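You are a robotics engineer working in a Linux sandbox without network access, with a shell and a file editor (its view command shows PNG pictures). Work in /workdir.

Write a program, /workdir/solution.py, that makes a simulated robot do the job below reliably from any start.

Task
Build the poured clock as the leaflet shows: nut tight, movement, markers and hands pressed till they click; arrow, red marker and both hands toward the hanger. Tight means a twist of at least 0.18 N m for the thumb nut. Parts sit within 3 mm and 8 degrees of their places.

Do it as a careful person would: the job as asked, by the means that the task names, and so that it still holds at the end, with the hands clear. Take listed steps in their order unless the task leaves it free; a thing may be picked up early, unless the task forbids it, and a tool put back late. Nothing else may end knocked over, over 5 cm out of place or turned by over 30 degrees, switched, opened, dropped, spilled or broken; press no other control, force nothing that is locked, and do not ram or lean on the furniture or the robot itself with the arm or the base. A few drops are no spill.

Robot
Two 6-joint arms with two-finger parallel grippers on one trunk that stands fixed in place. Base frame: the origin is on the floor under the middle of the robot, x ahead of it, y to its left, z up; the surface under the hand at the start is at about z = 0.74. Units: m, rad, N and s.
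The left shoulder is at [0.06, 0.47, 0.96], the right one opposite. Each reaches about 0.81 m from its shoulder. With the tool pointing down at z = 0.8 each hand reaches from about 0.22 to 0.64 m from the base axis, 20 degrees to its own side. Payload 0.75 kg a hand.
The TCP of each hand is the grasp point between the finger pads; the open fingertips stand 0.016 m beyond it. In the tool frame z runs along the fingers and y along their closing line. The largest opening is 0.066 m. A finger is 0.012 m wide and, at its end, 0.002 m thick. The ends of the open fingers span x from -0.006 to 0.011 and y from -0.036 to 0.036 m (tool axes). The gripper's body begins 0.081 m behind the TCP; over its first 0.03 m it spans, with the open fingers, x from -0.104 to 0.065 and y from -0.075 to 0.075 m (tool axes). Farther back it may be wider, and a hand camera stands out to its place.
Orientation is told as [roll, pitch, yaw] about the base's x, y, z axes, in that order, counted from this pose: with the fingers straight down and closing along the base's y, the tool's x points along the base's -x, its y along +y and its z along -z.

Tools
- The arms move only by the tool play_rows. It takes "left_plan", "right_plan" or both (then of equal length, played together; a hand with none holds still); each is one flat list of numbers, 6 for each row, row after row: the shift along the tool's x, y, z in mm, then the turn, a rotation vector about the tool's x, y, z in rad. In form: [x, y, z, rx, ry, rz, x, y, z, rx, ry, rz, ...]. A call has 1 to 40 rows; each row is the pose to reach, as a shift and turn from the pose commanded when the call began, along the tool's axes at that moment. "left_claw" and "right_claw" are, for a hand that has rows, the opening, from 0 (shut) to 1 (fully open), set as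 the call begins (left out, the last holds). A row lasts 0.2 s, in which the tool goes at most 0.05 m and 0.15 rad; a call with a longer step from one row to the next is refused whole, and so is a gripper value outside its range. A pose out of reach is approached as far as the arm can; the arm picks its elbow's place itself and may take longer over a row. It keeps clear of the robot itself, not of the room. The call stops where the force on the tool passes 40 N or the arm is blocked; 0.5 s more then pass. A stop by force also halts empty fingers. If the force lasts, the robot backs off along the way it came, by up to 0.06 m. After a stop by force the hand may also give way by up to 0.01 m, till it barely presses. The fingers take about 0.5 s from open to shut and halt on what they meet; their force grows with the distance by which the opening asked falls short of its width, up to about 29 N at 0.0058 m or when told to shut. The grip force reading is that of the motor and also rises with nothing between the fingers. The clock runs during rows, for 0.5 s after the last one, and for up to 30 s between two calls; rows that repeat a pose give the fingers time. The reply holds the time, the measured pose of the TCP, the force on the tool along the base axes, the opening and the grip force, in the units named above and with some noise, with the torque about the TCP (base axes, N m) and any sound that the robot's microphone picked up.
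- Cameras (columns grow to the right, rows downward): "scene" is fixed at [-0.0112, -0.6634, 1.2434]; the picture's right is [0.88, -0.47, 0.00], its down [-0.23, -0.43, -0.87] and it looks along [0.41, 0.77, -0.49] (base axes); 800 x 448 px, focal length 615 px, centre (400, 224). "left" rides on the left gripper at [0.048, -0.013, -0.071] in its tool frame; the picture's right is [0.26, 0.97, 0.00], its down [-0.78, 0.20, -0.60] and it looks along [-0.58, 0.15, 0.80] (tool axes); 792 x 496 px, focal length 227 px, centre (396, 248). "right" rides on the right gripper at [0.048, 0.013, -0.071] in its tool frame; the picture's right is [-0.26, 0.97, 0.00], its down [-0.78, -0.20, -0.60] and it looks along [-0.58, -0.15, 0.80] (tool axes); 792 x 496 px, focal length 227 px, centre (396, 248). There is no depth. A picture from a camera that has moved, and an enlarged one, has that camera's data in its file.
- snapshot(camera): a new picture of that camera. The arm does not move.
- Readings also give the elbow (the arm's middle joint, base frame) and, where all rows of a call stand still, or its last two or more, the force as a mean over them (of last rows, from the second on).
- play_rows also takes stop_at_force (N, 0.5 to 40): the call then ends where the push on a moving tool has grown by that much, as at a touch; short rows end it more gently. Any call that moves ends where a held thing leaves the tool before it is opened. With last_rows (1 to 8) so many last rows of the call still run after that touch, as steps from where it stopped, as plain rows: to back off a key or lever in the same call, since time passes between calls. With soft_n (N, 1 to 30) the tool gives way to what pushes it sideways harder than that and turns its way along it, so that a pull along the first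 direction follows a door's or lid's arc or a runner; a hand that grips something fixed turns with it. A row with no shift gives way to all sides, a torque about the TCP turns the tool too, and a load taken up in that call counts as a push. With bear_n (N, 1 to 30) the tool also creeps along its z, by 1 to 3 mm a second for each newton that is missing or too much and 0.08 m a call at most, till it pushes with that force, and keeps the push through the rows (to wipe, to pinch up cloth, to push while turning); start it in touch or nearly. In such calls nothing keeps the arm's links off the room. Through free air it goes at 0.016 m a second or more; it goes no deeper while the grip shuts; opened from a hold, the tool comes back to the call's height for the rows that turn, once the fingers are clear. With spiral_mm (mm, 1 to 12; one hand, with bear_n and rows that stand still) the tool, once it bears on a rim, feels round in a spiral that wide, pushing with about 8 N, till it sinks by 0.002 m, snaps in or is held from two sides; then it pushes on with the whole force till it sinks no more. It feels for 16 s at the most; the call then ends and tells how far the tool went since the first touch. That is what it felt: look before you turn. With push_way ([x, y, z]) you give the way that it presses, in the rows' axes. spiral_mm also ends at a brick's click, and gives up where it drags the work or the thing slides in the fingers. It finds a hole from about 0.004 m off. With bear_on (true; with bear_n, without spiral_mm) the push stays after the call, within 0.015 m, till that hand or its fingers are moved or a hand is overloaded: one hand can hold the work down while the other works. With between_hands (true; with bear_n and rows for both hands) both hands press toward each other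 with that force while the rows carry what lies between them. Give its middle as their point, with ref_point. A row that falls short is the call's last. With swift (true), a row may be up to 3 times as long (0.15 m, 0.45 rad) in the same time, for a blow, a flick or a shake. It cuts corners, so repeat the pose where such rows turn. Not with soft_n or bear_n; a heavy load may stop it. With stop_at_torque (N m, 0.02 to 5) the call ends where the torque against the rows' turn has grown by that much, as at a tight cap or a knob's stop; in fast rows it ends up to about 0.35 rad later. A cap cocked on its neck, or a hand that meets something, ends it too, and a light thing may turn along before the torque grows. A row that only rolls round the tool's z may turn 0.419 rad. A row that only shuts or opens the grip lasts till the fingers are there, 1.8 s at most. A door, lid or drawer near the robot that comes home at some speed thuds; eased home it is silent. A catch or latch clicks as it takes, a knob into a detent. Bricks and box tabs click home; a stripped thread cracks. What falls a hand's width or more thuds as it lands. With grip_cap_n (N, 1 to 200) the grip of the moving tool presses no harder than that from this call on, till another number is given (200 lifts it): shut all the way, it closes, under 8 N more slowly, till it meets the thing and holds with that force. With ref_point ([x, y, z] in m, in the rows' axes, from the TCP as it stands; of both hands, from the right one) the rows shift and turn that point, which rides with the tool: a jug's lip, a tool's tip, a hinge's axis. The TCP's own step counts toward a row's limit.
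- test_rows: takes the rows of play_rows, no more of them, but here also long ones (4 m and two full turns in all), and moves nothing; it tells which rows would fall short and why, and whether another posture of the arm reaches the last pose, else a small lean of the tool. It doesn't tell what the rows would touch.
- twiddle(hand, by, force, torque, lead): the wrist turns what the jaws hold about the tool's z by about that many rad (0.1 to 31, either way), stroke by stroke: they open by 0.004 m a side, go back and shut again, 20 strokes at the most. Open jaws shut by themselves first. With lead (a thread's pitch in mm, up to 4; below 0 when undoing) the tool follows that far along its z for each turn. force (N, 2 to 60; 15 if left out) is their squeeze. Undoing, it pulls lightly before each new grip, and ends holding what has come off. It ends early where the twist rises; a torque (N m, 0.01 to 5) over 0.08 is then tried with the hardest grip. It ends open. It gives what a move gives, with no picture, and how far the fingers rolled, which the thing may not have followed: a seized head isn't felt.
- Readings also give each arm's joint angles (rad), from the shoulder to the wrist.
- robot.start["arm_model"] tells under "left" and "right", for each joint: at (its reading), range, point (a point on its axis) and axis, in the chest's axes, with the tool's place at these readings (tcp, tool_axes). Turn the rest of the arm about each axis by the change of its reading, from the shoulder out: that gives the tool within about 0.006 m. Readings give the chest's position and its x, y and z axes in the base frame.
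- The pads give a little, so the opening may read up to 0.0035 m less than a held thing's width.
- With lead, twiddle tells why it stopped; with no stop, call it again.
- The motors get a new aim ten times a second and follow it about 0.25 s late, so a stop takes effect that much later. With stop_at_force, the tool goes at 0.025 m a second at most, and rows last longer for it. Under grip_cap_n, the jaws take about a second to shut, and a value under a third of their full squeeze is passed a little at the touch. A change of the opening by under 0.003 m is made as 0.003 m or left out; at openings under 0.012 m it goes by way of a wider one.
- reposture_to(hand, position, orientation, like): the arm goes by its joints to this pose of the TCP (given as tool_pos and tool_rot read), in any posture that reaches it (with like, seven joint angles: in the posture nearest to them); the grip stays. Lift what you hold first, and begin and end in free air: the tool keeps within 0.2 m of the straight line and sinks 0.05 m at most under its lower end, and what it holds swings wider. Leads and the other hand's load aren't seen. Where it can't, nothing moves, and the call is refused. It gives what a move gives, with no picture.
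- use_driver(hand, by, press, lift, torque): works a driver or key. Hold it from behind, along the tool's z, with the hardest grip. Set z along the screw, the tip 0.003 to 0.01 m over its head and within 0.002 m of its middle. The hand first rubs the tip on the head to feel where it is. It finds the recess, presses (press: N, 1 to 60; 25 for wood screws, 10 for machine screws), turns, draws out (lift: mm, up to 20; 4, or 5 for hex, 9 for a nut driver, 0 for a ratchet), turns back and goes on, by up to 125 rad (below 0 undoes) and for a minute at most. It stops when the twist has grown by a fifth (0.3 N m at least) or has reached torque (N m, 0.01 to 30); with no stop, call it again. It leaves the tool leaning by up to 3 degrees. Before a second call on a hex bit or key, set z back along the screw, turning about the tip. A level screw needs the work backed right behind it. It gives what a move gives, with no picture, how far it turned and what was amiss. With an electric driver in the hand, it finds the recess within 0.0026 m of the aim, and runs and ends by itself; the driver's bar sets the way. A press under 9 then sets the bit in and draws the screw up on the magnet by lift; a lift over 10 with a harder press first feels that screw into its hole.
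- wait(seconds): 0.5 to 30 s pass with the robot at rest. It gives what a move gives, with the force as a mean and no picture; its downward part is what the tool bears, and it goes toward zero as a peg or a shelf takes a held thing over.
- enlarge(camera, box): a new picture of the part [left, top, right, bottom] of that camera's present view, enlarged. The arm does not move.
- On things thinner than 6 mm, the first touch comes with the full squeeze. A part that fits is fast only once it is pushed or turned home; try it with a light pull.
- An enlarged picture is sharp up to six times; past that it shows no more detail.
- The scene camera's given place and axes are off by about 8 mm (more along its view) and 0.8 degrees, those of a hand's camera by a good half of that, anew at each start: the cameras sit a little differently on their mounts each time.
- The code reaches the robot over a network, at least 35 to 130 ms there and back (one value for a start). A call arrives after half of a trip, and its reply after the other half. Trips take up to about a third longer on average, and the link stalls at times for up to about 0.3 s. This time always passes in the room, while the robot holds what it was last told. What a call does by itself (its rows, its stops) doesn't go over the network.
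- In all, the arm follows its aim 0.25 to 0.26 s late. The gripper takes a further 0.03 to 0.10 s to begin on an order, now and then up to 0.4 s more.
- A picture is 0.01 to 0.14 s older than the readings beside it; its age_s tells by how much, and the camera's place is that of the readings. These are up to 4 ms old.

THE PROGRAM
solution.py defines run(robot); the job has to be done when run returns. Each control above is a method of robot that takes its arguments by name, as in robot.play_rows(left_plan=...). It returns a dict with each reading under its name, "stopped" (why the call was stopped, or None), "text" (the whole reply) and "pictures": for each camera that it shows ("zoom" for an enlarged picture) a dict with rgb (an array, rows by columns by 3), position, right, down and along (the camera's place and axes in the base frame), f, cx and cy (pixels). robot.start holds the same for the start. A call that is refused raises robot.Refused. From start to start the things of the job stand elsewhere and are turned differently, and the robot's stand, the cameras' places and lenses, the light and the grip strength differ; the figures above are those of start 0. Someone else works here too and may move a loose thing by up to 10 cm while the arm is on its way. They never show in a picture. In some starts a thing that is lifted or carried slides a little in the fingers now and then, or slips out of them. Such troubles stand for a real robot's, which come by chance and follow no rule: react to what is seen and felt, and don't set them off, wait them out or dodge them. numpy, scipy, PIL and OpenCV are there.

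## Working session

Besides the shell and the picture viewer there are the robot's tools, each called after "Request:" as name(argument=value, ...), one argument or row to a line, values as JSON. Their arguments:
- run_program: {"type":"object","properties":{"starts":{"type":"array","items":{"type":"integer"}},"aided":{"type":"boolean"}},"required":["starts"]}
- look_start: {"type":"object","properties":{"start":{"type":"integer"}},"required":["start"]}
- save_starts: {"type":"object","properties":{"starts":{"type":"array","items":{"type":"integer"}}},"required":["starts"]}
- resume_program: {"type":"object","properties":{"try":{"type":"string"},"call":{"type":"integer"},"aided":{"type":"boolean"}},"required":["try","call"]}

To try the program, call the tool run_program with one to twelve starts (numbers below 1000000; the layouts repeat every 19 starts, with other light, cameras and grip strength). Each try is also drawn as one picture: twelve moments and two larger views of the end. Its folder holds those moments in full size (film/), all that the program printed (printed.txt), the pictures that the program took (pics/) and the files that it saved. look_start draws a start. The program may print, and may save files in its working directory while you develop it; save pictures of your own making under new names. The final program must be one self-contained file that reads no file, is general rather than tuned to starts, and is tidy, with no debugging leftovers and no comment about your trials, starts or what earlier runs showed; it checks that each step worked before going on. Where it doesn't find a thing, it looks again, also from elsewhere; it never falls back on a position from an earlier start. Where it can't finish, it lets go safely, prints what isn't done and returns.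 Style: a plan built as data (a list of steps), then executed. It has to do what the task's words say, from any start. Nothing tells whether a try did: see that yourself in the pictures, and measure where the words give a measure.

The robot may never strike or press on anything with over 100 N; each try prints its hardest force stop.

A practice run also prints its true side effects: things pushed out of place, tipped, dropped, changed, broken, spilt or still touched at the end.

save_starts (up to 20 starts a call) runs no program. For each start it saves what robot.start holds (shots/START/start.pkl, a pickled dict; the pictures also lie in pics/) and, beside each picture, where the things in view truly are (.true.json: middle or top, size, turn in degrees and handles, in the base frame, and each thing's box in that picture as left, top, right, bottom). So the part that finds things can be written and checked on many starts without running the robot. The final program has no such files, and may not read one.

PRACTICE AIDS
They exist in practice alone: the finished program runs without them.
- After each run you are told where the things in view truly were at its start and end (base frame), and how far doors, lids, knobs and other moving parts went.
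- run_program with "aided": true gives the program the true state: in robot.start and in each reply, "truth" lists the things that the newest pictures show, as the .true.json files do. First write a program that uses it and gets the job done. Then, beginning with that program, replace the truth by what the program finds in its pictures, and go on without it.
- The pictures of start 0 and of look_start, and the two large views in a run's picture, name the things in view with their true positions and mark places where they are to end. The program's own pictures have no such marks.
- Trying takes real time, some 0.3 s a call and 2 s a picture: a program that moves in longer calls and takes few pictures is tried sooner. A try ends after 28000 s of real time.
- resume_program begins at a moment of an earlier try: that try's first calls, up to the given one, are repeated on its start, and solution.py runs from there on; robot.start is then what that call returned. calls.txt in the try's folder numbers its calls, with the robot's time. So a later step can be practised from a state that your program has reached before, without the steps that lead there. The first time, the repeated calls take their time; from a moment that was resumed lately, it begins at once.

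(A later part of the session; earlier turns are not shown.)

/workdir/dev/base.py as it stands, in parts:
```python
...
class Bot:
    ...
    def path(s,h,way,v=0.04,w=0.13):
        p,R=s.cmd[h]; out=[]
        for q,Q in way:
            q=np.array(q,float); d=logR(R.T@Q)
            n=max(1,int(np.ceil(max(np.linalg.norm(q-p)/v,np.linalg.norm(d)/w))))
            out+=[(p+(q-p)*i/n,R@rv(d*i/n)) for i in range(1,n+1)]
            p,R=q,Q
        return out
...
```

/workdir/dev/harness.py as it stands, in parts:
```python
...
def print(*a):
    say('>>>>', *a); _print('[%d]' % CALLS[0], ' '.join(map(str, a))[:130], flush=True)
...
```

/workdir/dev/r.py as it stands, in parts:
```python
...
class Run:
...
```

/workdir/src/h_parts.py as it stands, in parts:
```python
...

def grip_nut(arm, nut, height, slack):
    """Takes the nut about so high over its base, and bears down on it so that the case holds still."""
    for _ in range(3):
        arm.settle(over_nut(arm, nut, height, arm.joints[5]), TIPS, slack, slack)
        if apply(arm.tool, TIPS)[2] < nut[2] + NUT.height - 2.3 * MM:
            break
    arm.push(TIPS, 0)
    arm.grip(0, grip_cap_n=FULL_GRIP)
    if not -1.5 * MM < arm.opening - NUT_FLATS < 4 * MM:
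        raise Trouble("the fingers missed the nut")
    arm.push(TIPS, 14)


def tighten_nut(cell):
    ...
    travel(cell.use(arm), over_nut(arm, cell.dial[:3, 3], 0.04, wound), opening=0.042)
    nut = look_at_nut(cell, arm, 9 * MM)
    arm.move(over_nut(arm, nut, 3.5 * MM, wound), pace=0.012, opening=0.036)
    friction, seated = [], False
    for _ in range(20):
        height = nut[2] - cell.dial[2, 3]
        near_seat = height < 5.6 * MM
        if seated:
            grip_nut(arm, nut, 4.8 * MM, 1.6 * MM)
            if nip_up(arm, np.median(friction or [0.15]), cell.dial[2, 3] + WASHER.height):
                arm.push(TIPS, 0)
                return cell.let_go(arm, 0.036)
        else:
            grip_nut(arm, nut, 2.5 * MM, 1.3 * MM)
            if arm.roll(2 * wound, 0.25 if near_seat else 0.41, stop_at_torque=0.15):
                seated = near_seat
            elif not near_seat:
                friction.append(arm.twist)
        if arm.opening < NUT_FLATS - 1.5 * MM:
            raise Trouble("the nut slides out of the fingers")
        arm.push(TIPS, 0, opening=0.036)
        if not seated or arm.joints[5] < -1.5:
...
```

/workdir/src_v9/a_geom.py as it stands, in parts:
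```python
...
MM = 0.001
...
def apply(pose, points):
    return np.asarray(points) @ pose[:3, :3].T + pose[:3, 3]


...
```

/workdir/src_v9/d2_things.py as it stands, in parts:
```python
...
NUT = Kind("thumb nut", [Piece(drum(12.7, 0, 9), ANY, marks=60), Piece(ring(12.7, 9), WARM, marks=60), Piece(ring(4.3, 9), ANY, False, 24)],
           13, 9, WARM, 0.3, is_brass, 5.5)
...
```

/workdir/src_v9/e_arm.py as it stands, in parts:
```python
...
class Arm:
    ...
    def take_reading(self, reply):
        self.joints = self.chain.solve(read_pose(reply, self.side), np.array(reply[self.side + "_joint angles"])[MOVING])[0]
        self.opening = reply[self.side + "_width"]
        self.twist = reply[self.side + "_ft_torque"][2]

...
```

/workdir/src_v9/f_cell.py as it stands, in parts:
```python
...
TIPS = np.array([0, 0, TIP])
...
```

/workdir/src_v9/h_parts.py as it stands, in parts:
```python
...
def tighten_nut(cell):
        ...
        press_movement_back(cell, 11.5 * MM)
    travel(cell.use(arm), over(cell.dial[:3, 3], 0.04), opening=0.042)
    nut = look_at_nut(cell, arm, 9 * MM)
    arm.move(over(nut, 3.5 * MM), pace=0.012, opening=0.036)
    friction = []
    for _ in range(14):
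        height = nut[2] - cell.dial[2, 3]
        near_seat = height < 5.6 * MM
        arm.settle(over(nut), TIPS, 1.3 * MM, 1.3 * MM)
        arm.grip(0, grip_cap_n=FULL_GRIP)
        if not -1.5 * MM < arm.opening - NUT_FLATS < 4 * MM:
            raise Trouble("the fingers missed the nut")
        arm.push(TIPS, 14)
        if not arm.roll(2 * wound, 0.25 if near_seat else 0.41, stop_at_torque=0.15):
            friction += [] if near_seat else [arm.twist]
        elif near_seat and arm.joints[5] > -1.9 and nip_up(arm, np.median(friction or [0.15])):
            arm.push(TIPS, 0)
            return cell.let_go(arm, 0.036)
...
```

Request:
run_program(
  starts=[127,117,131,132,133,135,136,137,138,140,142,144],
  aided=true,
)

```text
start 127: the program ran to its end; ended at 344 s after 247 calls; force stops 0; side effects: none; picture: runs/075_start127/film.png
truly, at the start (base frame, m): clock case middle [0.377, -0.021, 0.753], turned -107.0 degrees; poured dial middle [0.467, 0.319, 0.792], turned -84.0 degrees; rubber washer middle [0.436, -0.195, 0.754], turned 92.0 degrees; clock movement middle [0.309, 0.304, 0.771], turned -84.0 degrees; thumb nut middle [0.567, -0.21, 0.744], turned 38.0 degrees; twelve marker middle [0.286, -0.303, 0.75], turned 92.0 degrees; hour marker middle [0.338, -0.353, 0.75], turned 92.0 degrees; hour marker middle [0.281, -0.199, 0.75], turned 92.0 degrees; quarter marker middle [0.333, -0.249, 0.75], turned 92.0 degrees; hour marker middle [0.386, -0.298, 0.75], turned 92.0 degrees; hour marker middle [0.288, -0.355, 0.75], turned 92.0 degrees; quarter marker middle [0.381, -0.195, 0.75], turned 92.0 degrees; hour marker middle [0.283, -0.251, 0.75], turned 92.0 degrees; hour marker middle [0.336, -0.301, 0.75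], turned 92.0 degrees; quarter marker middle [0.388, -0.35, 0.75], turned 92.0 degrees; hour marker middle [0.331, -0.197, 0.75], turned 92.0 degrees
truly, at the end (base frame, m): clock case middle [0.351, 0.0, 0.753], turned -64.0 degrees; poured dial middle [0.331, -0.011, 0.77], turned -64.0 degrees; rubber washer middle [0.331, -0.01, 0.774], turned 95.0 degrees; clock movement middle [0.326, -0.012, 0.775], turned -64.0 degrees; thumb nut middle [0.33, -0.01, 0.78], turned 19.0 degrees; twelve marker middle [0.286, -0.303, 0.75], turned 92.0 degrees; hour marker middle [0.338, -0.353, 0.75], turned 92.0 degrees; hour marker middle [0.281, -0.199, 0.75], turned 92.0 degrees; quarter marker middle [0.333, -0.249, 0.75], turned 92.0 degrees; hour marker middle [0.385, -0.298, 0.75], turned 92.0 degrees; hour marker middle [0.288, -0.355, 0.75], turned 92.0 degrees; quarter marker middle [0.381, -0.195, 0.75], turned 92.0 degrees; hour marker middle [0.283, -0.251, 0.75], turned 92.0 degrees; hour marker middle [0.336, -0.301, 0.75], turned 92.0 degrees; quarter marker middle [0.388, -0.35, 0.75], turned 92.0 degrees; hour marker middle [0.331, -0.197, 0.75], turned 92.0 degrees
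[247] end; sim 344 real 664 s

start 117: the program ran to its end; ended at 364 s after 278 calls; force stops 0; side effects: none; picture: runs/075_start117/film.png
truly, at the start (base frame, m): clock case middle [0.371, 0.112, 0.753], turned 135.0 degrees; poured dial middle [0.472, 0.413, 0.792], turned -94.0 degrees; rubber washer middle [0.44, -0.096, 0.754], turned 92.0 degrees; clock movement middle [0.314, 0.423, 0.771], turned -94.0 degrees; thumb nut middle [0.615, -0.159, 0.744], turned -64.0 degrees; twelve marker middle [0.288, -0.202, 0.75], turned 92.0 degrees; hour marker middle [0.339, -0.252, 0.75], turned 92.0 degrees; hour marker middle [0.285, -0.098, 0.75], turned 92.0 degrees; quarter marker middle [0.336, -0.148, 0.75], turned 92.0 degrees; hour marker middle [0.388, -0.199, 0.75], turned 92.0 degrees; hour marker middle [0.289, -0.254, 0.75], turned 92.0 degrees; quarter marker middle [0.385, -0.095, 0.75], turned 92.0 degrees; hour marker middle [0.286, -0.15, 0.75], turned 92.0 degrees; hour marker middle [0.338, -0.2, 0.75], turned 92.0 degrees; quarter marker middle [0.389, -0.251, 0.75], turned 92.0 degrees; hour marker middle [0.335, -0.096, 0.75], turned 92.0 degrees
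truly, at the end (base frame, m): clock case middle [0.349, 0.07, 0.753], turned -72.0 degrees; poured dial middle [0.326, 0.062, 0.77], turned -72.0 degrees; rubber washer middle [0.326, 0.063, 0.774], turned 90.0 degrees; clock movement middle [0.321, 0.061, 0.775], turned -72.0 degrees; thumb nut middle [0.326, 0.063, 0.78], turned -57.0 degrees; twelve marker middle [0.287, -0.203, 0.75], turned 92.0 degrees; hour marker middle [0.339, -0.253, 0.75], turned 92.0 degrees; hour marker middle [0.284, -0.099, 0.75], turned 92.0 degrees; quarter marker middle [0.335, -0.149, 0.75], turned 92.0 degrees; hour marker middle [0.387, -0.2, 0.75], turned 92.0 degrees; hour marker middle [0.289, -0.255, 0.75], turned 92.0 degrees; quarter marker middle [0.384, -0.096, 0.75], turned 92.0 degrees; hour marker middle [0.285, -0.151, 0.75], turned 92.0 degrees; hour marker middle [0.337, -0.201, 0.75], turned 92.0 degrees; quarter marker middle [0.389, -0.252, 0.75], turned 92.0 degrees; hour marker middle [0.334, -0.097, 0.75], turned 92.0 degrees
[213] tighten the thumb nut: the nut slides out of the fingers
[278] end; sim 364 real 722 s

start 131: the program ran to its end; ended at 339 s after 259 calls; force stops 0; side effects: none; picture: runs/075_start131/film.png
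truly, at the start (base frame, m): clock case middle [0.451, 0.099, 0.753], turned -108.0 degrees; poured dial middle [0.473, 0.342, 0.792], turned -89.0 degrees; rubber washer middle [0.492, -0.127, 0.754], turned 88.0 degrees; clock movement middle [0.315, 0.339, 0.771], turned -89.0 degrees; thumb nut middle [0.644, -0.147, 0.744], turned -69.0 degrees; twelve marker middle [0.334, -0.224, 0.75], turned 88.0 degrees; hour marker middle [0.383, -0.277, 0.75], turned 88.0 degrees; hour marker middle [0.337, -0.12, 0.75], turned 88.0 degrees; quarter marker middle [0.385, -0.173, 0.75], turned 88.0 degrees; hour marker middle [0.434, -0.227, 0.75], turned 88.0 degrees; hour marker middle [0.333, -0.276, 0.75], turned 88.0 degrees; quarter marker middle [0.437, -0.123, 0.75], turned 88.0 degrees; hour marker middle [0.335, -0.172, 0.75], turned 88.0 degrees; hour marker middle [0.384, -0.225, 0.75], turned 88.0 degrees; quarter marker middle [0.433, -0.279, 0.75], turned 88.0 degrees; hour marker middle [0.387, -0.121, 0.75], turned 88.0 degrees
truly, at the end (base frame, m): clock case middle [0.36, 0.041, 0.753], turned -62.0 degrees; poured dial middle [0.338, 0.029, 0.77], turned -61.0 degrees; rubber washer middle [0.338, 0.029, 0.774], turned 127.0 degrees; clock movement middle [0.334, 0.027, 0.775], turned -62.0 degrees; thumb nut middle [0.339, 0.029, 0.78], turned -79.0 degrees; twelve marker middle [0.334, -0.224, 0.75], turned 88.0 degrees; hour marker middle [0.382, -0.278, 0.75], turned 88.0 degrees; hour marker middle [0.336, -0.12, 0.75], turned 88.0 degrees; quarter marker middle [0.385, -0.174, 0.75], turned 88.0 degrees; hour marker middle [0.434, -0.227, 0.75], turned 88.0 degrees; hour marker middle [0.332, -0.276, 0.75], turned 88.0 degrees; quarter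 marker middle [0.436, -0.123, 0.75], turned 88.0 degrees; hour marker middle [0.335, -0.172, 0.75], turned 88.0 degrees; hour marker middle [0.384, -0.226, 0.75], turned 88.0 degrees; quarter marker middle [0.432, -0.279, 0.75], turned 88.0 degrees; hour marker middle [0.386, -0.122, 0.75], turned 88.0 degrees
[259] end; sim 339 real 649 s

start 132: the program ran to its end; ended at 315 s after 236 calls; force stops 0; side effects: none; picture: runs/075_start132/film.png
truly, at the start (base frame, m): clock case middle [0.418, 0.173, 0.753], turned 59.0 degrees; poured dial middle [0.513, 0.481, 0.792], turned -80.0 degrees; rubber washer middle [0.489, -0.087, 0.754], turned 90.0 degrees; clock movement middle [0.357, 0.455, 0.771], turned -80.0 degrees; thumb nut middle [0.547, -0.071, 0.748], turned 75.0 degrees; twelve marker middle [0.334, -0.188, 0.75], turned 90.0 degrees; hour marker middle [0.384, -0.24, 0.75], turned 90.0 degrees; hour marker middle [0.334, -0.084, 0.75], turned 90.0 degrees; quarter marker middle [0.384, -0.136, 0.75], turned 90.0 degrees; hour marker middle [0.434, -0.188, 0.75], turned 90.0 degrees; hour marker middle [0.334, -0.24, 0.75], turned 90.0 degrees; quarter marker middle [0.434, -0.084, 0.75], turned 90.0 degrees; hour marker middle [0.334, -0.136, 0.75], turned 90.0 degrees; hour marker middle [0.384, -0.188, 0.75], turned 90.0 degrees; quarter marker middle [0.434, -0.24, 0.75], turned 90.0 degrees; hour marker middle [0.384, -0.084, 0.75], turned 90.0 degrees
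truly, at the end (base frame, m): clock case middle [0.351, 0.074, 0.753], turned -72.0 degrees; poured dial middle [0.329, 0.066, 0.77], turned -72.0 degrees; rubber washer middle [0.328, 0.067, 0.774], turned 169.0 degrees; clock movement middle [0.324, 0.065, 0.775], turned -72.0 degrees; thumb nut middle [0.329, 0.067, 0.78], turned 72.0 degrees; twelve marker middle [0.334, -0.188, 0.75], turned 90.0 degrees; hour marker middle [0.384, -0.24, 0.75], turned 90.0 degrees; hour marker middle [0.334, -0.084, 0.75], turned 90.0 degrees; quarter marker middle [0.384, -0.136, 0.75], turned 90.0 degrees; hour marker middle [0.434, -0.188, 0.75], turned 90.0 degrees; hour marker middle [0.334, -0.24, 0.75], turned 90.0 degrees; quarter marker middle [0.434, -0.084, 0.75], turned 90.0 degrees; hour marker middle [0.334, -0.136, 0.75], turned 90.0 degrees; hour marker middle [0.384, -0.188, 0.75], turned 90.0 degrees; quarter marker middle [0.434, -0.24, 0.75], turned 90.0 degrees; hour marker middle [0.384, -0.084, 0.75], turned 90.0 degrees
[236] end; sim 315 real 648 s

start 133: the program ran to its end; ended at 361 s after 306 calls; force stops 0; side effects: none; picture: runs/075_start133/film.png
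truly, at the start (base frame, m): clock case middle [0.391, 0.11, 0.753], turned -78.0 degrees; poured dial middle [0.447, 0.381, 0.792], turned -81.0 degrees; rubber washer middle [0.442, -0.126, 0.754], turned 89.0 degrees; clock movement middle [0.291, 0.356, 0.771], turned -81.0 degrees; thumb nut middle [0.496, -0.149, 0.748], turned -31.0 degrees; twelve marker middle [0.285, -0.224, 0.75], turned 89.0 degrees; hour marker middle [0.334, -0.277, 0.75], turned 89.0 degrees; hour marker middle [0.287, -0.12, 0.75], turned 89.0 degrees; quarter marker middle [0.336, -0.173, 0.75], turned 89.0 degrees; hour marker middle [0.385, -0.226, 0.75], turned 89.0 degrees; hour marker middle [0.284, -0.276, 0.75], turned 89.0 degrees; quarter marker middle [0.387, -0.122, 0.75], turned 89.0 degrees; hour marker middle [0.286, -0.172, 0.75], turned 89.0 degrees; hour marker middle [0.335, -0.225, 0.75], turned 89.0 degrees; quarter marker middle [0.384, -0.278, 0.75], turned 89.0 degrees; hour marker middle [0.337, -0.121, 0.75], turned 89.0 degrees
truly, at the end (base frame, m): clock case middle [0.36, 0.043, 0.753], turned -74.0 degrees; poured dial middle [0.337, 0.036, 0.77], turned -75.0 degrees; rubber washer middle [0.337, 0.037, 0.774], turned 82.0 degrees; clock movement middle [0.332, 0.036, 0.775], turned -74.0 degrees; thumb nut middle [0.337, 0.037, 0.78], turned -55.0 degrees; twelve marker middle [0.285, -0.224, 0.75], turned 89.0 degrees; hour marker middle [0.334, -0.277, 0.75], turned 89.0 degrees; hour marker middle [0.287, -0.12, 0.75], turned 89.0 degrees; quarter marker middle [0.336, -0.173, 0.75], turned 89.0 degrees; hour marker middle [0.385, -0.226, 0.75], turned 89.0 degrees; hour marker middle [0.284, -0.276, 0.75], turned 89.0 degrees; quarter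 marker middle [0.387, -0.122, 0.75], turned 89.0 degrees; hour marker middle [0.286, -0.172, 0.75], turned 89.0 degrees; hour marker middle [0.335, -0.225, 0.75], turned 89.0 degrees; quarter marker middle [0.384, -0.278, 0.75], turned 89.0 degrees; hour marker middle [0.337, -0.121, 0.75], turned 89.0 degrees
[306] end; sim 361 real 717 s

start 135: the program ran to its end; ended at 378 s after 296 calls; force stops 0; side effects: none; picture: runs/075_start135/film.png
truly, at the start (base frame, m): clock case middle [0.499, 0.133, 0.753], turned -158.0 degrees; poured dial middle [0.479, 0.463, 0.792], turned -93.0 degrees; rubber washer middle [0.502, -0.084, 0.754], turned 90.0 degrees; clock movement middle [0.321, 0.473, 0.771], turned -93.0 degrees; thumb nut middle [0.59, -0.119, 0.748], turned 136.0 degrees; twelve marker middle [0.347, -0.186, 0.75], turned 90.0 degrees; hour marker middle [0.398, -0.238, 0.75], turned 90.0 degrees; hour marker middle [0.347, -0.082, 0.75], turned 90.0 degrees; quarter marker middle [0.397, -0.134, 0.75], turned 90.0 degrees; hour marker middle [0.447, -0.185, 0.75], turned 90.0 degrees; hour marker middle [0.348, -0.238, 0.75], turned 90.0 degrees; quarter marker middle [0.447, -0.081, 0.75], turned 90.0 degrees; hour marker middle [0.347, -0.134, 0.75], turned 90.0 degrees; hour marker middle [0.397, -0.186, 0.75], turned 90.0 degrees; quarter marker middle [0.448, -0.237, 0.75], turned 90.0 degrees; hour marker middle [0.397, -0.082, 0.75], turned 90.0 degrees
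truly, at the end (base frame, m): clock case middle [0.363, 0.08, 0.753], turned -63.0 degrees; poured dial middle [0.342, 0.068, 0.77], turned -62.0 degrees; rubber washer middle [0.343, 0.069, 0.774], turned 85.0 degrees; clock movement middle [0.338, 0.067, 0.775], turned -63.0 degrees; thumb nut middle [0.343, 0.069, 0.78], turned 143.0 degrees; twelve marker middle [0.347, -0.186, 0.75], turned 90.0 degrees; hour marker middle [0.397, -0.238, 0.75], turned 90.0 degrees; hour marker middle [0.346, -0.082, 0.75], turned 90.0 degrees; quarter marker middle [0.397, -0.134, 0.75], turned 90.0 degrees; hour marker middle [0.447, -0.186, 0.75], turned 90.0 degrees; hour marker middle [0.347, -0.238, 0.75], turned 90.0 degrees; quarter marker middle [0.446, -0.082, 0.75], turned 90.0 degrees; hour marker middle [0.347, -0.134, 0.75], turned 90.0 degrees; hour marker middle [0.397, -0.186, 0.75], turned 90.0 degrees; quarter marker middle [0.447, -0.237, 0.75], turned 90.0 degrees; hour marker middle [0.396, -0.082, 0.75], turned 90.0 degrees
[68] lay the dial on the case: the dial is not to be seen
[296] end; sim 378 real 731 s

start 136: the program ran to its end; ended at 331 s after 252 calls; force stops 0; side effects: none; picture: runs/075_start136/film.png
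truly, at the start (base frame, m): clock case middle [0.371, 0.112, 0.753], turned 135.0 degrees; poured dial middle [0.472, 0.413, 0.792], turned -94.0 degrees; rubber washer middle [0.44, -0.096, 0.754], turned 92.0 degrees; clock movement middle [0.314, 0.423, 0.771], turned -94.0 degrees; thumb nut middle [0.615, -0.159, 0.744], turned -64.0 degrees; twelve marker middle [0.288, -0.202, 0.75], turned 92.0 degrees; hour marker middle [0.339, -0.252, 0.75], turned 92.0 degrees; hour marker middle [0.285, -0.098, 0.75], turned 92.0 degrees; quarter marker middle [0.336, -0.148, 0.75], turned 92.0 degrees; hour marker middle [0.388, -0.199, 0.75], turned 92.0 degrees; hour marker middle [0.289, -0.254, 0.75], turned 92.0 degrees; quarter marker middle [0.385, -0.095, 0.75], turned 92.0 degrees; hour marker middle [0.286, -0.15, 0.75], turned 92.0 degrees; hour marker middle [0.338, -0.2, 0.75], turned 92.0 degrees; quarter marker middle [0.389, -0.251, 0.75], turned 92.0 degrees; hour marker middle [0.335, -0.096, 0.75], turned 92.0 degrees
truly, at the end (base frame, m): clock case middle [0.351, 0.064, 0.753], turned -69.0 degrees; poured dial middle [0.329, 0.055, 0.77], turned -69.0 degrees; rubber washer middle [0.329, 0.056, 0.774], turned 75.0 degrees; clock movement middle [0.324, 0.053, 0.775], turned -69.0 degrees; thumb nut middle [0.329, 0.055, 0.78], turned -72.0 degrees; twelve marker middle [0.288, -0.201, 0.75], turned 92.0 degrees; hour marker middle [0.34, -0.252, 0.75], turned 92.0 degrees; hour marker middle [0.285, -0.098, 0.75], turned 92.0 degrees; quarter marker middle [0.336, -0.148, 0.75], turned 92.0 degrees; hour marker middle [0.388, -0.199, 0.75], turned 92.0 degrees; hour marker middle [0.29, -0.253, 0.75], turned 92.0 degrees; quarter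 marker middle [0.385, -0.095, 0.75], turned 92.0 degrees; hour marker middle [0.287, -0.149, 0.75], turned 92.0 degrees; hour marker middle [0.338, -0.2, 0.75], turned 92.0 degrees; quarter marker middle [0.389, -0.251, 0.75], turned 92.0 degrees; hour marker middle [0.335, -0.096, 0.75], turned 92.0 degrees
[252] end; sim 331 real 652 s

start 137: the program ran to its end; ended at 346 s after 272 calls; force stops 0; side effects: none; picture: runs/075_start137/film.png
truly, at the start (base frame, m): clock case middle [0.438, 0.118, 0.753], turned -166.0 degrees; poured dial middle [0.455, 0.415, 0.792], turned -98.0 degrees; rubber washer middle [0.437, -0.069, 0.754], turned 93.0 degrees; clock movement middle [0.298, 0.437, 0.771], turned -98.0 degrees; thumb nut middle [0.577, -0.1, 0.744], turned 131.0 degrees; twelve marker middle [0.287, -0.177, 0.75], turned 93.0 degrees; hour marker middle [0.34, -0.227, 0.75], turned 93.0 degrees; hour marker middle [0.282, -0.073, 0.75], turned 93.0 degrees; quarter marker middle [0.335, -0.123, 0.75], turned 93.0 degrees; hour marker middle [0.387, -0.172, 0.75], turned 93.0 degrees; hour marker middle [0.29, -0.229, 0.75], turned 93.0 degrees; quarter marker middle [0.382, -0.068, 0.75], turned 93.0 degrees; hour marker middle [0.285, -0.125, 0.75], turned 93.0 degrees; hour marker middle [0.337, -0.175, 0.75], turned 93.0 degrees; quarter marker middle [0.39, -0.224, 0.75], turned 93.0 degrees; hour marker middle [0.332, -0.071, 0.75], turned 93.0 degrees
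truly, at the end (base frame, m): clock case middle [0.368, 0.085, 0.753], turned -70.0 degrees; poured dial middle [0.345, 0.077, 0.77], turned -69.0 degrees; rubber washer middle [0.346, 0.078, 0.774], turned 92.0 degrees; clock movement middle [0.341, 0.076, 0.775], turned -70.0 degrees; thumb nut middle [0.346, 0.077, 0.78], turned 134.0 degrees; twelve marker middle [0.287, -0.177, 0.75], turned 93.0 degrees; hour marker middle [0.339, -0.227, 0.75], turned 93.0 degrees; hour marker middle [0.282, -0.074, 0.75], turned 93.0 degrees; quarter marker middle [0.334, -0.123, 0.75], turned 93.0 degrees; hour marker middle [0.387, -0.173, 0.75], turned 93.0 degrees; hour marker middle [0.289, -0.229, 0.75], turned 93.0 degrees; quarter marker middle [0.382, -0.069, 0.75], turned 93.0 degrees; hour marker middle [0.284, -0.126, 0.75], turned 93.0 degrees; hour marker middle [0.337, -0.175, 0.75], turned 93.0 degrees; quarter marker middle [0.389, -0.224, 0.75], turned 93.0 degrees; hour marker middle [0.332, -0.071, 0.75], turned 93.0 degrees
[272] end; sim 346 real 683 s

start 138: the program ran to its end; ended at 364 s after 272 calls; force stops 0; side effects: none; picture: runs/075_start138/film.png
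truly, at the start (base frame, m): clock case middle [0.384, 0.145, 0.753], turned -54.0 degrees; poured dial middle [0.44, 0.417, 0.792], turned -94.0 degrees; rubber washer middle [0.447, -0.09, 0.754], turned 90.0 degrees; clock movement middle [0.283, 0.427, 0.771], turned -94.0 degrees; thumb nut middle [0.636, -0.156, 0.744], turned -94.0 degrees; twelve marker middle [0.292, -0.191, 0.75], turned 90.0 degrees; hour marker middle [0.342, -0.243, 0.75], turned 90.0 degrees; hour marker middle [0.292, -0.087, 0.75], turned 90.0 degrees; quarter marker middle [0.342, -0.139, 0.75], turned 90.0 degrees; hour marker middle [0.392, -0.191, 0.75], turned 90.0 degrees; hour marker middle [0.292, -0.243, 0.75], turned 90.0 degrees; quarter marker middle [0.392, -0.087, 0.75], turned 90.0 degrees; hour marker middle [0.292, -0.139, 0.75], turned 90.0 degrees; hour marker middle [0.342, -0.191, 0.75], turned 90.0 degrees; quarter marker middle [0.392, -0.243, 0.75], turned 90.0 degrees; hour marker middle [0.342, -0.087, 0.75], turned 90.0 degrees
truly, at the end (base frame, m): clock case middle [0.348, 0.077, 0.753], turned -57.0 degrees; poured dial middle [0.329, 0.063, 0.77], turned -57.0 degrees; rubber washer middle [0.329, 0.064, 0.774], turned 69.0 degrees; clock movement middle [0.324, 0.062, 0.775], turned -57.0 degrees; thumb nut middle [0.329, 0.064, 0.78], turned -84.0 degrees; twelve marker middle [0.292, -0.191, 0.75], turned 90.0 degrees; hour marker middle [0.342, -0.243, 0.75], turned 90.0 degrees; hour marker middle [0.292, -0.087, 0.75], turned 90.0 degrees; quarter marker middle [0.342, -0.139, 0.75], turned 90.0 degrees; hour marker middle [0.392, -0.191, 0.75], turned 90.0 degrees; hour marker middle [0.292, -0.243, 0.75], turned 90.0 degrees; quarter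 marker middle [0.392, -0.087, 0.75], turned 90.0 degrees; hour marker middle [0.292, -0.139, 0.75], turned 90.0 degrees; hour marker middle [0.342, -0.191, 0.75], turned 90.0 degrees; quarter marker middle [0.392, -0.243, 0.75], turned 90.0 degrees; hour marker middle [0.342, -0.087, 0.75], turned 90.0 degrees
[70] lay the dial on the case: stopped in row 4 (left hand): the held thing left the tool; the commanded pose is now the measured one
[272] end; sim 364 real 737 s

start 140: the program ran to its end; ended at 359 s after 262 calls; force stops 0; side effects: none; picture: runs/075_start140/film.png
truly, at the start (base frame, m): clock case middle [0.4, 0.126, 0.753], turned -54.0 degrees; poured dial middle [0.457, 0.434, 0.792], turned -76.0 degrees; rubber washer middle [0.447, -0.09, 0.754], turned 90.0 degrees; clock movement middle [0.303, 0.397, 0.771], turned -76.0 degrees; thumb nut middle [0.572, -0.064, 0.744], turned -118.0 degrees; twelve marker middle [0.292, -0.191, 0.75], turned 90.0 degrees; hour marker middle [0.342, -0.243, 0.75], turned 90.0 degrees; hour marker middle [0.292, -0.087, 0.75], turned 90.0 degrees; quarter marker middle [0.342, -0.139, 0.75], turned 90.0 degrees; hour marker middle [0.392, -0.191, 0.75], turned 90.0 degrees; hour marker middle [0.292, -0.243, 0.75], turned 90.0 degrees; quarter marker middle [0.392, -0.087, 0.75], turned 90.0 degrees; hour marker middle [0.292, -0.139, 0.75], turned 90.0 degrees; hour marker middle [0.342, -0.191, 0.75], turned 90.0 degrees; quarter marker middle [0.392, -0.243, 0.75], turned 90.0 degrees; hour marker middle [0.342, -0.087, 0.75], turned 90.0 degrees
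truly, at the end (base frame, m): clock case middle [0.339, 0.078, 0.753], turned -66.0 degrees; poured dial middle [0.318, 0.069, 0.77], turned -65.0 degrees; rubber washer middle [0.318, 0.069, 0.774], turned -176.0 degrees; clock movement middle [0.313, 0.067, 0.775], turned -66.0 degrees; thumb nut middle [0.318, 0.069, 0.78], turned -145.0 degrees; twelve marker middle [0.292, -0.191, 0.75], turned 90.0 degrees; hour marker middle [0.342, -0.243, 0.75], turned 90.0 degrees; hour marker middle [0.291, -0.087, 0.75], turned 90.0 degrees; quarter marker middle [0.342, -0.139, 0.75], turned 90.0 degrees; hour marker middle [0.392, -0.191, 0.75], turned 90.0 degrees; hour marker middle [0.292, -0.243, 0.75], turned 90.0 degrees; quarter marker middle [0.391, -0.087, 0.75], turned 90.0 degrees; hour marker middle [0.292, -0.139, 0.75], turned 90.0 degrees; hour marker middle [0.342, -0.191, 0.75], turned 90.0 degrees; quarter marker middle [0.392, -0.243, 0.75], turned 90.0 degrees; hour marker middle [0.341, -0.087, 0.75], turned 90.0 degrees
[82] lay the dial on the case: stopped in row 2 (left hand): the held thing left the tool; the commanded pose is now the measured one
[262] end; sim 359 real 721 s

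start 142: the program ran to its end; ended at 361 s after 270 calls; force stops 0; side effects: none; picture: runs/075_start142/film.png
truly, at the start (base frame, m): clock case middle [0.413, 0.138, 0.753], turned -113.0 degrees; poured dial middle [0.464, 0.422, 0.792], turned -83.0 degrees; rubber washer middle [0.447, -0.09, 0.754], turned 90.0 degrees; clock movement middle [0.307, 0.403, 0.771], turned -83.0 degrees; thumb nut middle [0.671, -0.161, 0.744], turned 158.0 degrees; twelve marker middle [0.292, -0.191, 0.75], turned 90.0 degrees; hour marker middle [0.342, -0.243, 0.75], turned 90.0 degrees; hour marker middle [0.292, -0.087, 0.75], turned 90.0 degrees; quarter marker middle [0.342, -0.139, 0.75], turned 90.0 degrees; hour marker middle [0.392, -0.191, 0.75], turned 90.0 degrees; hour marker middle [0.292, -0.243, 0.75], turned 90.0 degrees; quarter marker middle [0.392, -0.087, 0.75], turned 90.0 degrees; hour marker middle [0.292, -0.139, 0.75], turned 90.0 degrees; hour marker middle [0.342, -0.191, 0.75], turned 90.0 degrees; quarter marker middle [0.392, -0.243, 0.75], turned 90.0 degrees; hour marker middle [0.342, -0.087, 0.75], turned 90.0 degrees
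truly, at the end (base frame, m): clock case middle [0.349, 0.072, 0.753], turned -68.0 degrees; poured dial middle [0.327, 0.063, 0.77], turned -67.0 degrees; rubber washer middle [0.326, 0.064, 0.774], turned 91.0 degrees; clock movement middle [0.322, 0.061, 0.775], turned -68.0 degrees; thumb nut middle [0.327, 0.063, 0.78], turned -168.0 degrees; twelve marker middle [0.292, -0.191, 0.75], turned 90.0 degrees; hour marker middle [0.342, -0.243, 0.75], turned 90.0 degrees; hour marker middle [0.292, -0.087, 0.75], turned 90.0 degrees; quarter marker middle [0.342, -0.139, 0.75], turned 90.0 degrees; hour marker middle [0.392, -0.191, 0.75], turned 90.0 degrees; hour marker middle [0.292, -0.243, 0.75], turned 90.0 degrees; quarter marker middle [0.392, -0.087, 0.75], turned 90.0 degrees; hour marker middle [0.292, -0.139, 0.75], turned 90.0 degrees; hour marker middle [0.342, -0.191, 0.75], turned 90.0 degrees; quarter marker middle [0.392, -0.243, 0.75], turned 90.0 degrees; hour marker middle [0.342, -0.087, 0.75], turned 90.0 degrees
[43] press the movement into the case: the movement is no longer where it was
[270] end; sim 361 real 663 s

start 144: the program ran to its end; ended at 396 s after 322 calls; force stops 0; side effects: none; picture: runs/075_start144/film.png
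truly, at the start (base frame, m): clock case middle [0.466, 0.062, 0.753], turned 82.0 degrees; poured dial middle [0.46, 0.442, 0.792], turned -81.0 degrees; rubber washer middle [0.452, -0.127, 0.754], turned 85.0 degrees; clock movement middle [0.304, 0.417, 0.771], turned -81.0 degrees; thumb nut middle [0.6, -0.14, 0.744], turned -91.0 degrees; twelve marker middle [0.288, -0.213, 0.75], turned 85.0 degrees; hour marker middle [0.333, -0.269, 0.75], turned 85.0 degrees; hour marker middle [0.298, -0.109, 0.75], turned 85.0 degrees; quarter marker middle [0.343, -0.166, 0.75], turned 85.0 degrees; hour marker middle [0.388, -0.222, 0.75], turned 85.0 degrees; hour marker middle [0.283, -0.265, 0.75], turned 85.0 degrees; quarter marker middle [0.397, -0.119, 0.75], turned 85.0 degrees; hour marker middle [0.293, -0.161, 0.75], turned 85.0 degrees; hour marker middle [0.338, -0.218, 0.75], turned 85.0 degrees; quarter marker middle [0.383, -0.274, 0.75], turned 85.0 degrees; hour marker middle [0.347, -0.114, 0.75], turned 85.0 degrees
truly, at the end (base frame, m): clock case middle [0.353, 0.054, 0.753], turned -59.0 degrees; poured dial middle [0.333, 0.041, 0.77], turned -58.0 degrees; rubber washer middle [0.332, 0.041, 0.774], turned 104.0 degrees; clock movement middle [0.328, 0.039, 0.775], turned -59.0 degrees; thumb nut middle [0.333, 0.042, 0.78], turned -94.0 degrees; twelve marker middle [0.288, -0.213, 0.75], turned 85.0 degrees; hour marker middle [0.333, -0.269, 0.75], turned 85.0 degrees; hour marker middle [0.298, -0.109, 0.75], turned 85.0 degrees; quarter marker middle [0.343, -0.166, 0.75], turned 85.0 degrees; hour marker middle [0.388, -0.222, 0.75], turned 85.0 degrees; hour marker middle [0.283, -0.265, 0.75], turned 85.0 degrees; quarter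 marker middle [0.397, -0.119, 0.75], turned 85.0 degrees; hour marker middle [0.293, -0.161, 0.75], turned 85.0 degrees; hour marker middle [0.338, -0.218, 0.75], turned 85.0 degrees; quarter marker middle [0.383, -0.274, 0.75], turned 85.0 degrees; hour marker middle [0.347, -0.114, 0.75], turned 85.0 degrees
[322] end; sim 396 real 721 s
```

```bash
cd /workdir; for d in runs/075_start*; do echo "== $d"; sed -n '/STEP 8/,$p' $d/log.txt | grep ' nip \|PROBE\|>>>>' | grep -v 'end; sim' | cut -c1-330; done
```

```text
== runs/075_start117
[213 306s]    nip False friction 0.07 7.3/24.5/0.34 6.8/24.8/0.37 6.5/24.1/0.08 6.4/23.4/0.17 6.2/23.0/0.22 6.1/23.0/0.35 5.3/19.8/-0.14
[213 306s] >>>> tighten the thumb nut: the nut slides out of the fingers
[234 333s]    nip False friction 0.15 7.3/24.8/0.34 6.1/24.8/0.22 5.0/24.8/0.17
[245 342s]    nip True friction 0.15 9.2/24.5/0.09 8.1/23.8/-0.01 7.0/23.0/0.19 6.4/23.4/0.46 6.0/23.8/0.56
[278 364s] PROBE before (17.0, 0.78) | 8.0/23.8/0.42>17 7.9/24.1/0.49>16 7.6/24.5/0.47>16 | 8.1/23.4/0.45>16 7.6/23.8/0.41>15 7.0/24.1/0.38>15
== runs/075_start127
[215 320s]    nip True friction 0.15 8.0/23.4/0.45 6.3/24.2/0.50
[247 344s] PROBE before (84.0, 0.78) | 8.6/24.4/0.39>84 8.1/24.7/0.34>84 7.4/24.7/0.34>84 | 10.5/23.4/0.38>84 9.9/23.7/0.46>83 9.0/24.2/0.40>83
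== runs/075_start131
[198 294s]    nip False friction 0.15 4.8/23.4/-0.03
[206 301s]    nip False friction 0.15 5.2/23.0/0.25
[214 307s]    nip False friction 0.15 5.3/23.2/0.39
[222 314s]    nip True friction 0.15 6.9/23.4/0.49 6.1/23.8/0.47
[259 339s] PROBE before (344.0, 0.78) | 6.8/23.8/0.43>343 6.3/24.2/0.56>343 5.6/24.3/0.49>344 | 8.8/23.7/0.43>342 8.3/24.0/0.53>343 7.4/24.2/0.54>343
== runs/075_start132
[199 290s]    nip True friction 0.09 8.2/23.7/0.47
[236 315s] PROBE before (147.0, 0.78) | 9.5/23.4/0.45>146 9.1/23.7/0.50>146 8.7/23.8/0.44>145 | 8.2/23.4/0.47>145 7.9/23.5/0.54>145 7.1/23.8/0.49>145
== runs/075_start133
[233 304s]    nip False friction 0.12 8.5/23.0/0.16 8.3/23.0/0.13 7.8/23.0/0.16 7.6/23.0/0.18 7.3/23.0/0.12 6.9/23.0/0.17 6.8/23.0/0.16 6.8/23.0/0.12 6.7/23.0/0.11 6.6/23.0/0.14 6.6/23.0/0.17 6.6/23.0/0.15 6.6/23.0/0.19 6.5/23.0/0.16 6.5/23.0/0.15 6.5/23.0/0.16 6.4/23.0/0.15 6.5/23.0/0.13 6.4/23.0/0.14 6.3/23.0/0.14 6.3/23.0/0.1
[242 313s]    nip False friction 0.12 7.1/24.6/0.09 4.5/23.0/0.14
[261 328s]    nip False friction 0.12 7.2/23.0/0.17 7.2/23.0/0.15 7.1/23.0/0.17 7.0/23.0/0.14 7.0/23.0/0.20 6.9/23.0/0.24 6.7/23.0/0.24 6.5/23.0/0.28 6.4/23.0/0.31 6.3/23.0/0.36 6.0/23.0/0.44 5.6/23.4/0.50
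[270 336s]    nip True friction 0.12 8.0/23.8/0.48
[306 361s] PROBE before (21.0, 0.78) | 10.3/23.8/0.40>21 9.6/24.2/0.43>20 8.7/24.6/0.39>20 | 8.0/23.4/0.56>20 7.5/23.4/0.48>19 6.9/24.2/0.45>19
== runs/075_start135
[243 340s]    nip False friction 0.10 6.3/24.5/0.02 5.2/23.8/0.08
[251 346s]    nip False friction 0.10 6.0/23.3/0.16 5.2/23.3/0.47
[261 354s]    nip True friction 0.10 6.8/24.0/0.42 5.7/24.5/0.40
[296 378s] PROBE before (207.0, 0.78) | 7.2/24.7/0.26>207 6.5/25.0/0.20>207 6.0/25.0/0.26>207 | 7.5/24.7/0.29>207 6.7/25.0/0.29>206 6.2/25.0/0.30>206
== runs/075_start136
[217 307s]    nip True friction 0.08 6.8/23.3/0.54
[252 331s] PROBE before (358.0, 0.78) | 8.8/23.3/0.41>358 8.3/23.5/0.53>358 7.9/24.0/0.40>358 | 7.7/23.1/0.36>358 7.3/23.5/0.48>357 7.0/23.8/0.55>357
== runs/075_start137
[214 303s]    nip False friction 0.11 6.7/24.9/0.16 5.2/24.6/0.16
[221 308s]    nip False friction 0.11 5.4/24.1/0.06
[228 314s]    nip False friction 0.11 5.2/23.2/0.18
[238 322s]    nip True friction 0.11 7.5/23.2/0.33 7.2/23.2/0.43 6.3/23.8/0.42
[272 346s] PROBE before (206.0, 0.78) | 8.6/23.5/0.40>206 7.4/23.8/0.38>205 6.8/24.1/0.42>205 | 7.9/23.2/0.37>205 7.1/23.5/0.38>204 6.3/23.8/0.42>204
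== runs/075_start138
[240 340s]    nip True friction 0.12 8.4/23.1/0.15 8.4/23.1/0.14 8.3/23.1/0.08 8.1/23.1/0.15 7.9/23.1/0.17 7.8/23.1/0.20 7.7/23.1/0.27 7.4/23.1/0.34 7.0/23.1/0.31 6.6/23.3/0.50
[272 364s] PROBE before (336.0, 0.78) | 8.7/23.5/0.42>335 7.8/23.6/0.42>335 7.4/24.0/0.43>334 | 10.4/23.1/0.34>334 9.6/23.5/0.43>333 9.0/23.6/0.44>333
== runs/075_start140
[228 334s]    nip True friction 0.06 8.3/23.6/0.33 7.4/23.9/0.30
[262 359s] PROBE before (281.0, 0.78) | 7.0/24.7/0.28>281 6.2/24.7/0.22>281 5.8/24.7/0.30>280 | 9.1/24.7/0.28>281 8.3/24.7/0.23>281 7.7/24.7/0.23>281
== runs/075_start142
[227 329s]    nip False friction 0.11 6.7/24.2/0.02 5.6/23.2/0.02
[235 336s]    nip True friction 0.11 8.2/23.1/0.37 7.4/23.2/0.52
[270 361s] PROBE before (262.0, 0.781) | 7.9/23.2/0.43>262 7.2/23.5/0.43>262 6.7/23.8/0.43>262 | 7.2/23.1/0.34>262 6.3/23.4/0.46>261 6.0/23.5/0.48>260
== runs/075_start144
[221 316s]    nip False friction 0.11 5.4/25.0/0.23
[234 326s]    nip False friction 0.11 7.1/25.0/0.15 6.0/24.3/0.04 5.0/23.4/0.01
[243 334s]    nip False friction 0.11 4.5/23.0/0.21
[253 343s]    nip False friction 0.11 7.0/23.4/0.33 6.5/23.4/0.42 5.5/24.0/0.43
[262 350s]    nip False friction 0.11 7.5/24.6/0.28 6.0/25.0/0.25 4.8/25.0/0.18
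[272 359s]    nip False friction 0.11 5.1/24.3/0.03
[280 365s]    nip False friction 0.11 4.6/23.7/-0.11
[289 373s]    nip True friction 0.11 7.1/23.0/0.23 6.1/23.4/0.51
[322 396s] PROBE before (327.0, 0.781) | 8.4/23.4/0.46>326 7.8/23.7/0.42>326 7.3/24.0/0.44>326 | 7.4/23.0/0.32>325 6.7/23.4/0.44>325 6.2/23.7/0.44>325
```

```bash
cd /workdir && cat > dev/n2.py <<'E'
import sys; sys.path.insert(0,'/workdir/dev')
exec(open('/workdir/dev/r.py').read())
for name in sys.argv[1:]:
    R = Run(name); a, b = R.steps[8], max(int(f[-8:-4]) for f in glob.glob(R.dir+'/ck_*.pkl'))
    cell = R.cell(b+1); arm = cell.left; out=[]
    print('==', name)
    prev=None; line=''
    L=[l for l in R.log if a < l[0] <= b and 'left_tool_pos' in l[3]]
    def h(l): arm.take_reading(l[3]); return (apply(arm.tool,TIPS)[2]-cell.dial[2,3])/MM
    for i,l in enumerate(L):
        if l[2].get('grip_cap_n'):
            print('  call',l[0],'before %.1f %.1f grip %.1f (w%.1f) push %.1f next %.1f (%s)'%(h(L[i-2]),h(L[i-1]),h(l),l[3]['left_width']/MM,h(L[i+1]),h(L[i+2]), 'nip' if len(L[i+2][2].get('left_plan',[]))==6 else 'stroke'))
E
python3 dev/n2.py 075_start131 075_start137 075_start144 075_start117 075_start135
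```

```text
== 075_start131
  call 137 before 14.3 14.2 grip 14.2 (w23.2) push 13.5 next 11.1 (stroke)
  call 145 before 12.1 12.4 grip 12.6 (w23.0) push 12.6 next 10.8 (stroke)
  call 155 before 12.1 11.8 grip 11.9 (w23.0) push 11.2 next 9.4 (stroke)
  call 163 before 11.7 12.1 grip 12.1 (w23.0) push 12.0 next 10.0 (stroke)
  call 171 before 8.8 9.0 grip 9.0 (w23.0) push 8.4 next 6.0 (stroke)
  call 179 before 8.9 9.1 grip 9.1 (w23.0) push 7.9 next 5.2 (stroke)
  call 187 before 8.6 8.8 grip 8.7 (w23.0) push 6.5 next 4.3 (stroke)
  call 196 before 7.6 7.6 grip 7.7 (w24.3) push 7.1 next 4.7 (nip)
  call 204 before 9.4 9.5 grip 9.4 (w23.4) push 7.6 next 5.0 (nip)
  call 212 before 9.6 8.0 grip 8.0 (w23.0) push 6.6 next 5.2 (nip)
  call 219 before 8.4 9.0 grip 9.0 (w23.2) push 8.8 next 6.9 (nip)
== 075_start137
  call 149 before 15.0 15.0 grip 15.0 (w24.9) push 14.5 next 8.7 (stroke)
  call 157 before 14.5 14.7 grip 14.6 (w23.0) push 13.4 next 10.1 (stroke)
  call 165 before 11.8 12.1 grip 12.2 (w23.0) push 11.7 next 9.0 (stroke)
  call 173 before 11.0 11.4 grip 11.5 (w23.0) push 10.3 next 6.9 (stroke)
  call 181 before 11.0 10.9 grip 10.9 (w23.0) push 10.7 next 8.1 (stroke)
  call 190 before 8.7 8.5 grip 8.5 (w23.0) push 8.5 next 6.4 (stroke)
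  call 202 before 7.0 7.1 grip 7.1 (w23.2) push 6.9 next 4.8 (stroke)
  call 211 before 8.4 9.4 grip 9.4 (w24.6) push 8.9 next 6.6 (nip)
  call 219 before 9.3 9.3 grip 9.3 (w24.4) push 8.5 next 5.6 (nip)
  call 226 before 8.4 8.7 grip 8.7 (w23.8) push 7.2 next 5.2 (nip)
  call 234 before 9.5 9.8 grip 9.8 (w23.2) push 9.6 next 7.5 (nip)
== 075_start144
  call 154 before 13.8 13.8 grip 14.8 (w23.0) push 13.8 next 10.7 (stroke)
  call 165 before 13.0 11.1 grip 11.1 (w23.0) push 10.8 next 6.7 (stroke)
  call 173 before 12.2 12.9 grip 13.2 (w23.0) push 10.2 next 7.2 (stroke)
  call 181 before 11.2 10.7 grip 10.7 (w23.0) push 10.3 next 7.8 (stroke)
  call 190 before 9.9 9.9 grip 10.1 (w23.0) push 9.8 next 7.1 (stroke)
  call 202 before 11.6 11.9 grip 11.8 (w23.0) push 10.8 next 6.5 (stroke)
  call 210 before 8.0 8.3 grip 8.3 (w23.0) push 7.2 next 4.3 (stroke)
  call 219 before 9.5 9.8 grip 9.9 (w24.6) push 8.3 next 5.6 (nip)
  call 230 before 9.9 9.7 grip 9.8 (w24.6) push 9.7 next 7.3 (nip)
  call 241 before 8.8 8.4 grip 8.5 (w23.4) push 5.8 next 4.5 (nip)
  call 249 before 9.9 10.2 grip 10.2 (w23.0) push 9.4 next 7.0 (nip)
  call 258 before 8.7 10.0 grip 10.0 (w24.3) push 9.5 next 7.4 (nip)
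  call 270 before 7.5 7.2 grip 7.5 (w24.6) push 7.1 next 5.0 (nip)
  call 278 before 8.8 7.8 grip 7.9 (w24.3) push 7.6 next 4.8 (nip)
  call 286 before 9.2 9.4 grip 9.4 (w23.4) push 9.1 next 7.1 (nip)
== 075_start117
  call 146 before 14.7 14.7 grip 14.8 (w24.8) push 14.4 next 12.4 (stroke)
  call 155 before 13.8 14.0 grip 13.8 (w24.8) push 13.3 next 7.8 (stroke)
  call 163 before 12.2 12.7 grip 12.7 (w23.0) push 12.3 next 10.4 (stroke)
  call 171 before 10.5 10.2 grip 10.2 (w23.0) push 9.6 next 8.0 (stroke)
  call 180 before 10.8 11.0 grip 11.1 (w23.0) push 10.7 next 9.4 (stroke)
  call 188 before 9.6 9.5 grip 9.6 (w23.0) push 9.2 next 7.4 (stroke)
  call 196 before 7.4 7.5 grip 7.5 (w23.0) push 7.0 next 4.7 (stroke)
  call 205 before 8.6 8.5 grip 8.9 (w24.1) push 8.5 next 7.4 (nip)
  call 222 before 6.6 6.7 grip 6.7 (w23.8) push 6.2 next 5.3 (stroke)
  call 230 before 8.5 8.7 grip 8.9 (w24.5) push 8.5 next 7.3 (nip)
  call 239 before 10.5 10.7 grip 10.8 (w24.5) push 10.4 next 9.2 (nip)
== 075_start135
  call 176 before 14.5 14.0 grip 14.2 (w23.3) push 13.9 next 12.1 (stroke)
  call 185 before 13.3 13.0 grip 13.1 (w23.2) push 12.8 next 11.4 (stroke)
  call 193 before 12.6 12.7 grip 12.8 (w23.2) push 12.5 next 10.3 (stroke)
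  call 203 before 9.8 9.8 grip 9.9 (w23.2) push 9.6 next 7.6 (stroke)
  call 211 before 11.1 11.4 grip 11.3 (w23.2) push 10.7 next 7.7 (stroke)
  call 219 before 9.7 11.1 grip 10.8 (w23.2) push 10.4 next 6.0 (stroke)
  call 231 before 8.5 8.7 grip 8.7 (w23.2) push 8.2 next 5.6 (stroke)
  call 240 before 9.6 9.7 grip 9.7 (w24.7) push 9.2 next 6.3 (nip)
  call 248 before 8.9 8.7 grip 8.7 (w23.8) push 6.9 next 5.8 (nip)
  call 258 before 8.5 8.4 grip 8.4 (w23.3) push 8.2 next 6.8 (nip)
```

```bash
cd /workdir && python3 - <<'E'
p='src/h_parts.py'; s=open(p).read()
s=s.replace('def grip_nut(arm, nut, height, slack):','def grip_nut(arm, nut, height):')
s=s.replace('TIPS, slack, slack)\n        if apply(arm.tool, TIPS)[2] < nut[2] + NUT.height - 2.3 * MM:','TIPS, 1.3 * MM, 1.3 * MM)\n        if apply(arm.tool, TIPS)[2] < nut[2] + NUT.height - 2 * MM:')
s=s.replace('grip_nut(arm, nut, 4.8 * MM, 1.6 * MM)','grip_nut(arm, nut, 5.6 * MM)').replace('grip_nut(arm, nut, 2.5 * MM, 1.3 * MM)','grip_nut(arm, nut, 2.5 * MM)')
open(p,'w').write(s)
E
cat runs/071_start125/printed.txt | cut -c1-200; ls runs/071_start125/pics | sort -V | tail -70 | tr '\n' ' '; sed -n 1,400p runs/071_start125/calls.txt | cut -c1-150 | sed -n '95,150p'
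```

```text
slip on the washer: stopped in row 7 (right hand): the held thing left the tool; the commanded pose is now the measured one
slip on the washer: the rubber washer is no longer where it was
slip on the washer: the rubber washer is no longer where it was
slip on the washer: the fingers meet something on their way down
slip on the washer: the rubber washer is no longer where it was
slip on the washer: the fingers meet something on their way down
slip on the washer: the fingers missed what they were to take
slip on the washer: the rubber washer is no longer where it was
slip on the washer: the fingers meet something on their way down
slip on the washer: the fingers meet something on their way down
Not done: slip on the washer; slip on the thumb nut; tighten the thumb nut; press on the red marker; press on the brass marker at 9; press on the brass marker at 6; press on the brass marker at 3; pre
208_zoom.json 208_zoom.png 210_zoom.json 210_zoom.png 214_zoom.json 214_zoom.png 217_zoom.json 217_zoom.png 220_zoom.json 220_zoom.png 223_zoom.json 223_zoom.png 226_zoom.json 226_zoom.png 231_zoom.json 231_zoom.png 233_zoom.json 233_zoom.png 236_zoom.json 236_zoom.png 239_zoom.json 239_zoom.png 241_zoom.json 241_zoom.png 243_zoom.json 243_zoom.png 251_zoom.json 251_zoom.png 253_zoom.json 253_zoom.png 256_zoom.json 256_zoom.png 259_zoom.json 259_zoom.png 270_zoom.json 270_zoom.png 272_zoom.json 272_zoom.png 275_zoom.json 275_zoom.png 279_zoom.json 279_zoom.png 283_zoom.json 283_zoom.png 285_zoom.json 285_zoom.png 288_zoom.json 288_zoom.png 292_zoom.json 292_zoom.png 295_zoom.json 295_zoom.png 298_zoom.json 298_zoom.png 302_zoom.json 302_zoom.png 310_zoom.json 310_zoom.png 312_zoom.json 312_zoom.png 315_zoom.json 315_zoom.png 318_zoom.json 318_zoom.png 321_zoom.json 321_zoom.png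 324_zoom.json 324_zoom.png 327_zoom.json 327_zoom.png 95 142.4 s enlarge
96 145.7 s play_rows
97 147.9 s play_rows
98 148.0 s enlarge
99 155.0 s play_rows
100 155.1 s enlarge
101 156.2 s play_rows
102 157.2 s play_rows
103 158.0 s play_rows
104 158.8 s play_rows
105 160.6 s play_rows
106 163.3 s play_rows
107 164.1 s reposture_to
108 165.1 s play_rows
109 166.1 s play_rows
110 169.2 s play_rows
111 172.0 s play_rows
112 172.1 s enlarge
113 174.2 s play_rows
114 174.3 s enlarge
115 178.1 s play_rows
116 181.0 s play_rows
117 181.1 s enlarge
118 195.3 s play_rows
119 195.4 s enlarge
120 196.4 s play_rows
121 197.8 s play_rows
122 200.7 s play_rows
123 203.5 s play_rows
124 203.6 s enlarge
125 205.7 s play_rows
126 205.8 s enlarge
127 209.6 s play_rows
128 212.3 s play_rows
129 212.4 s enlarge
130 225.3 s play_rows
131 225.5 s enlarge
132 229.9 s play_rows
133 230.0 s enlarge
134 236.2 s play_rows
135 236.3 s enlarge
136 239.5 s play_rows
137 239.7 s enlarge
138 240.9 s play_rows
139 242.3 s play_rows
140 246.1 s play_rows
141 248.9 s play_rows
142 249.0 s enlarge
143 251.3 s play_rows
144 251.4 s enlarge
145 255.2 s play_rows
146 257.8 s play_rows
147 257.9 s enlarge
148 271.8 s play_rows
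149 271.9 s enlarge
150 276.6 s play_rows
```

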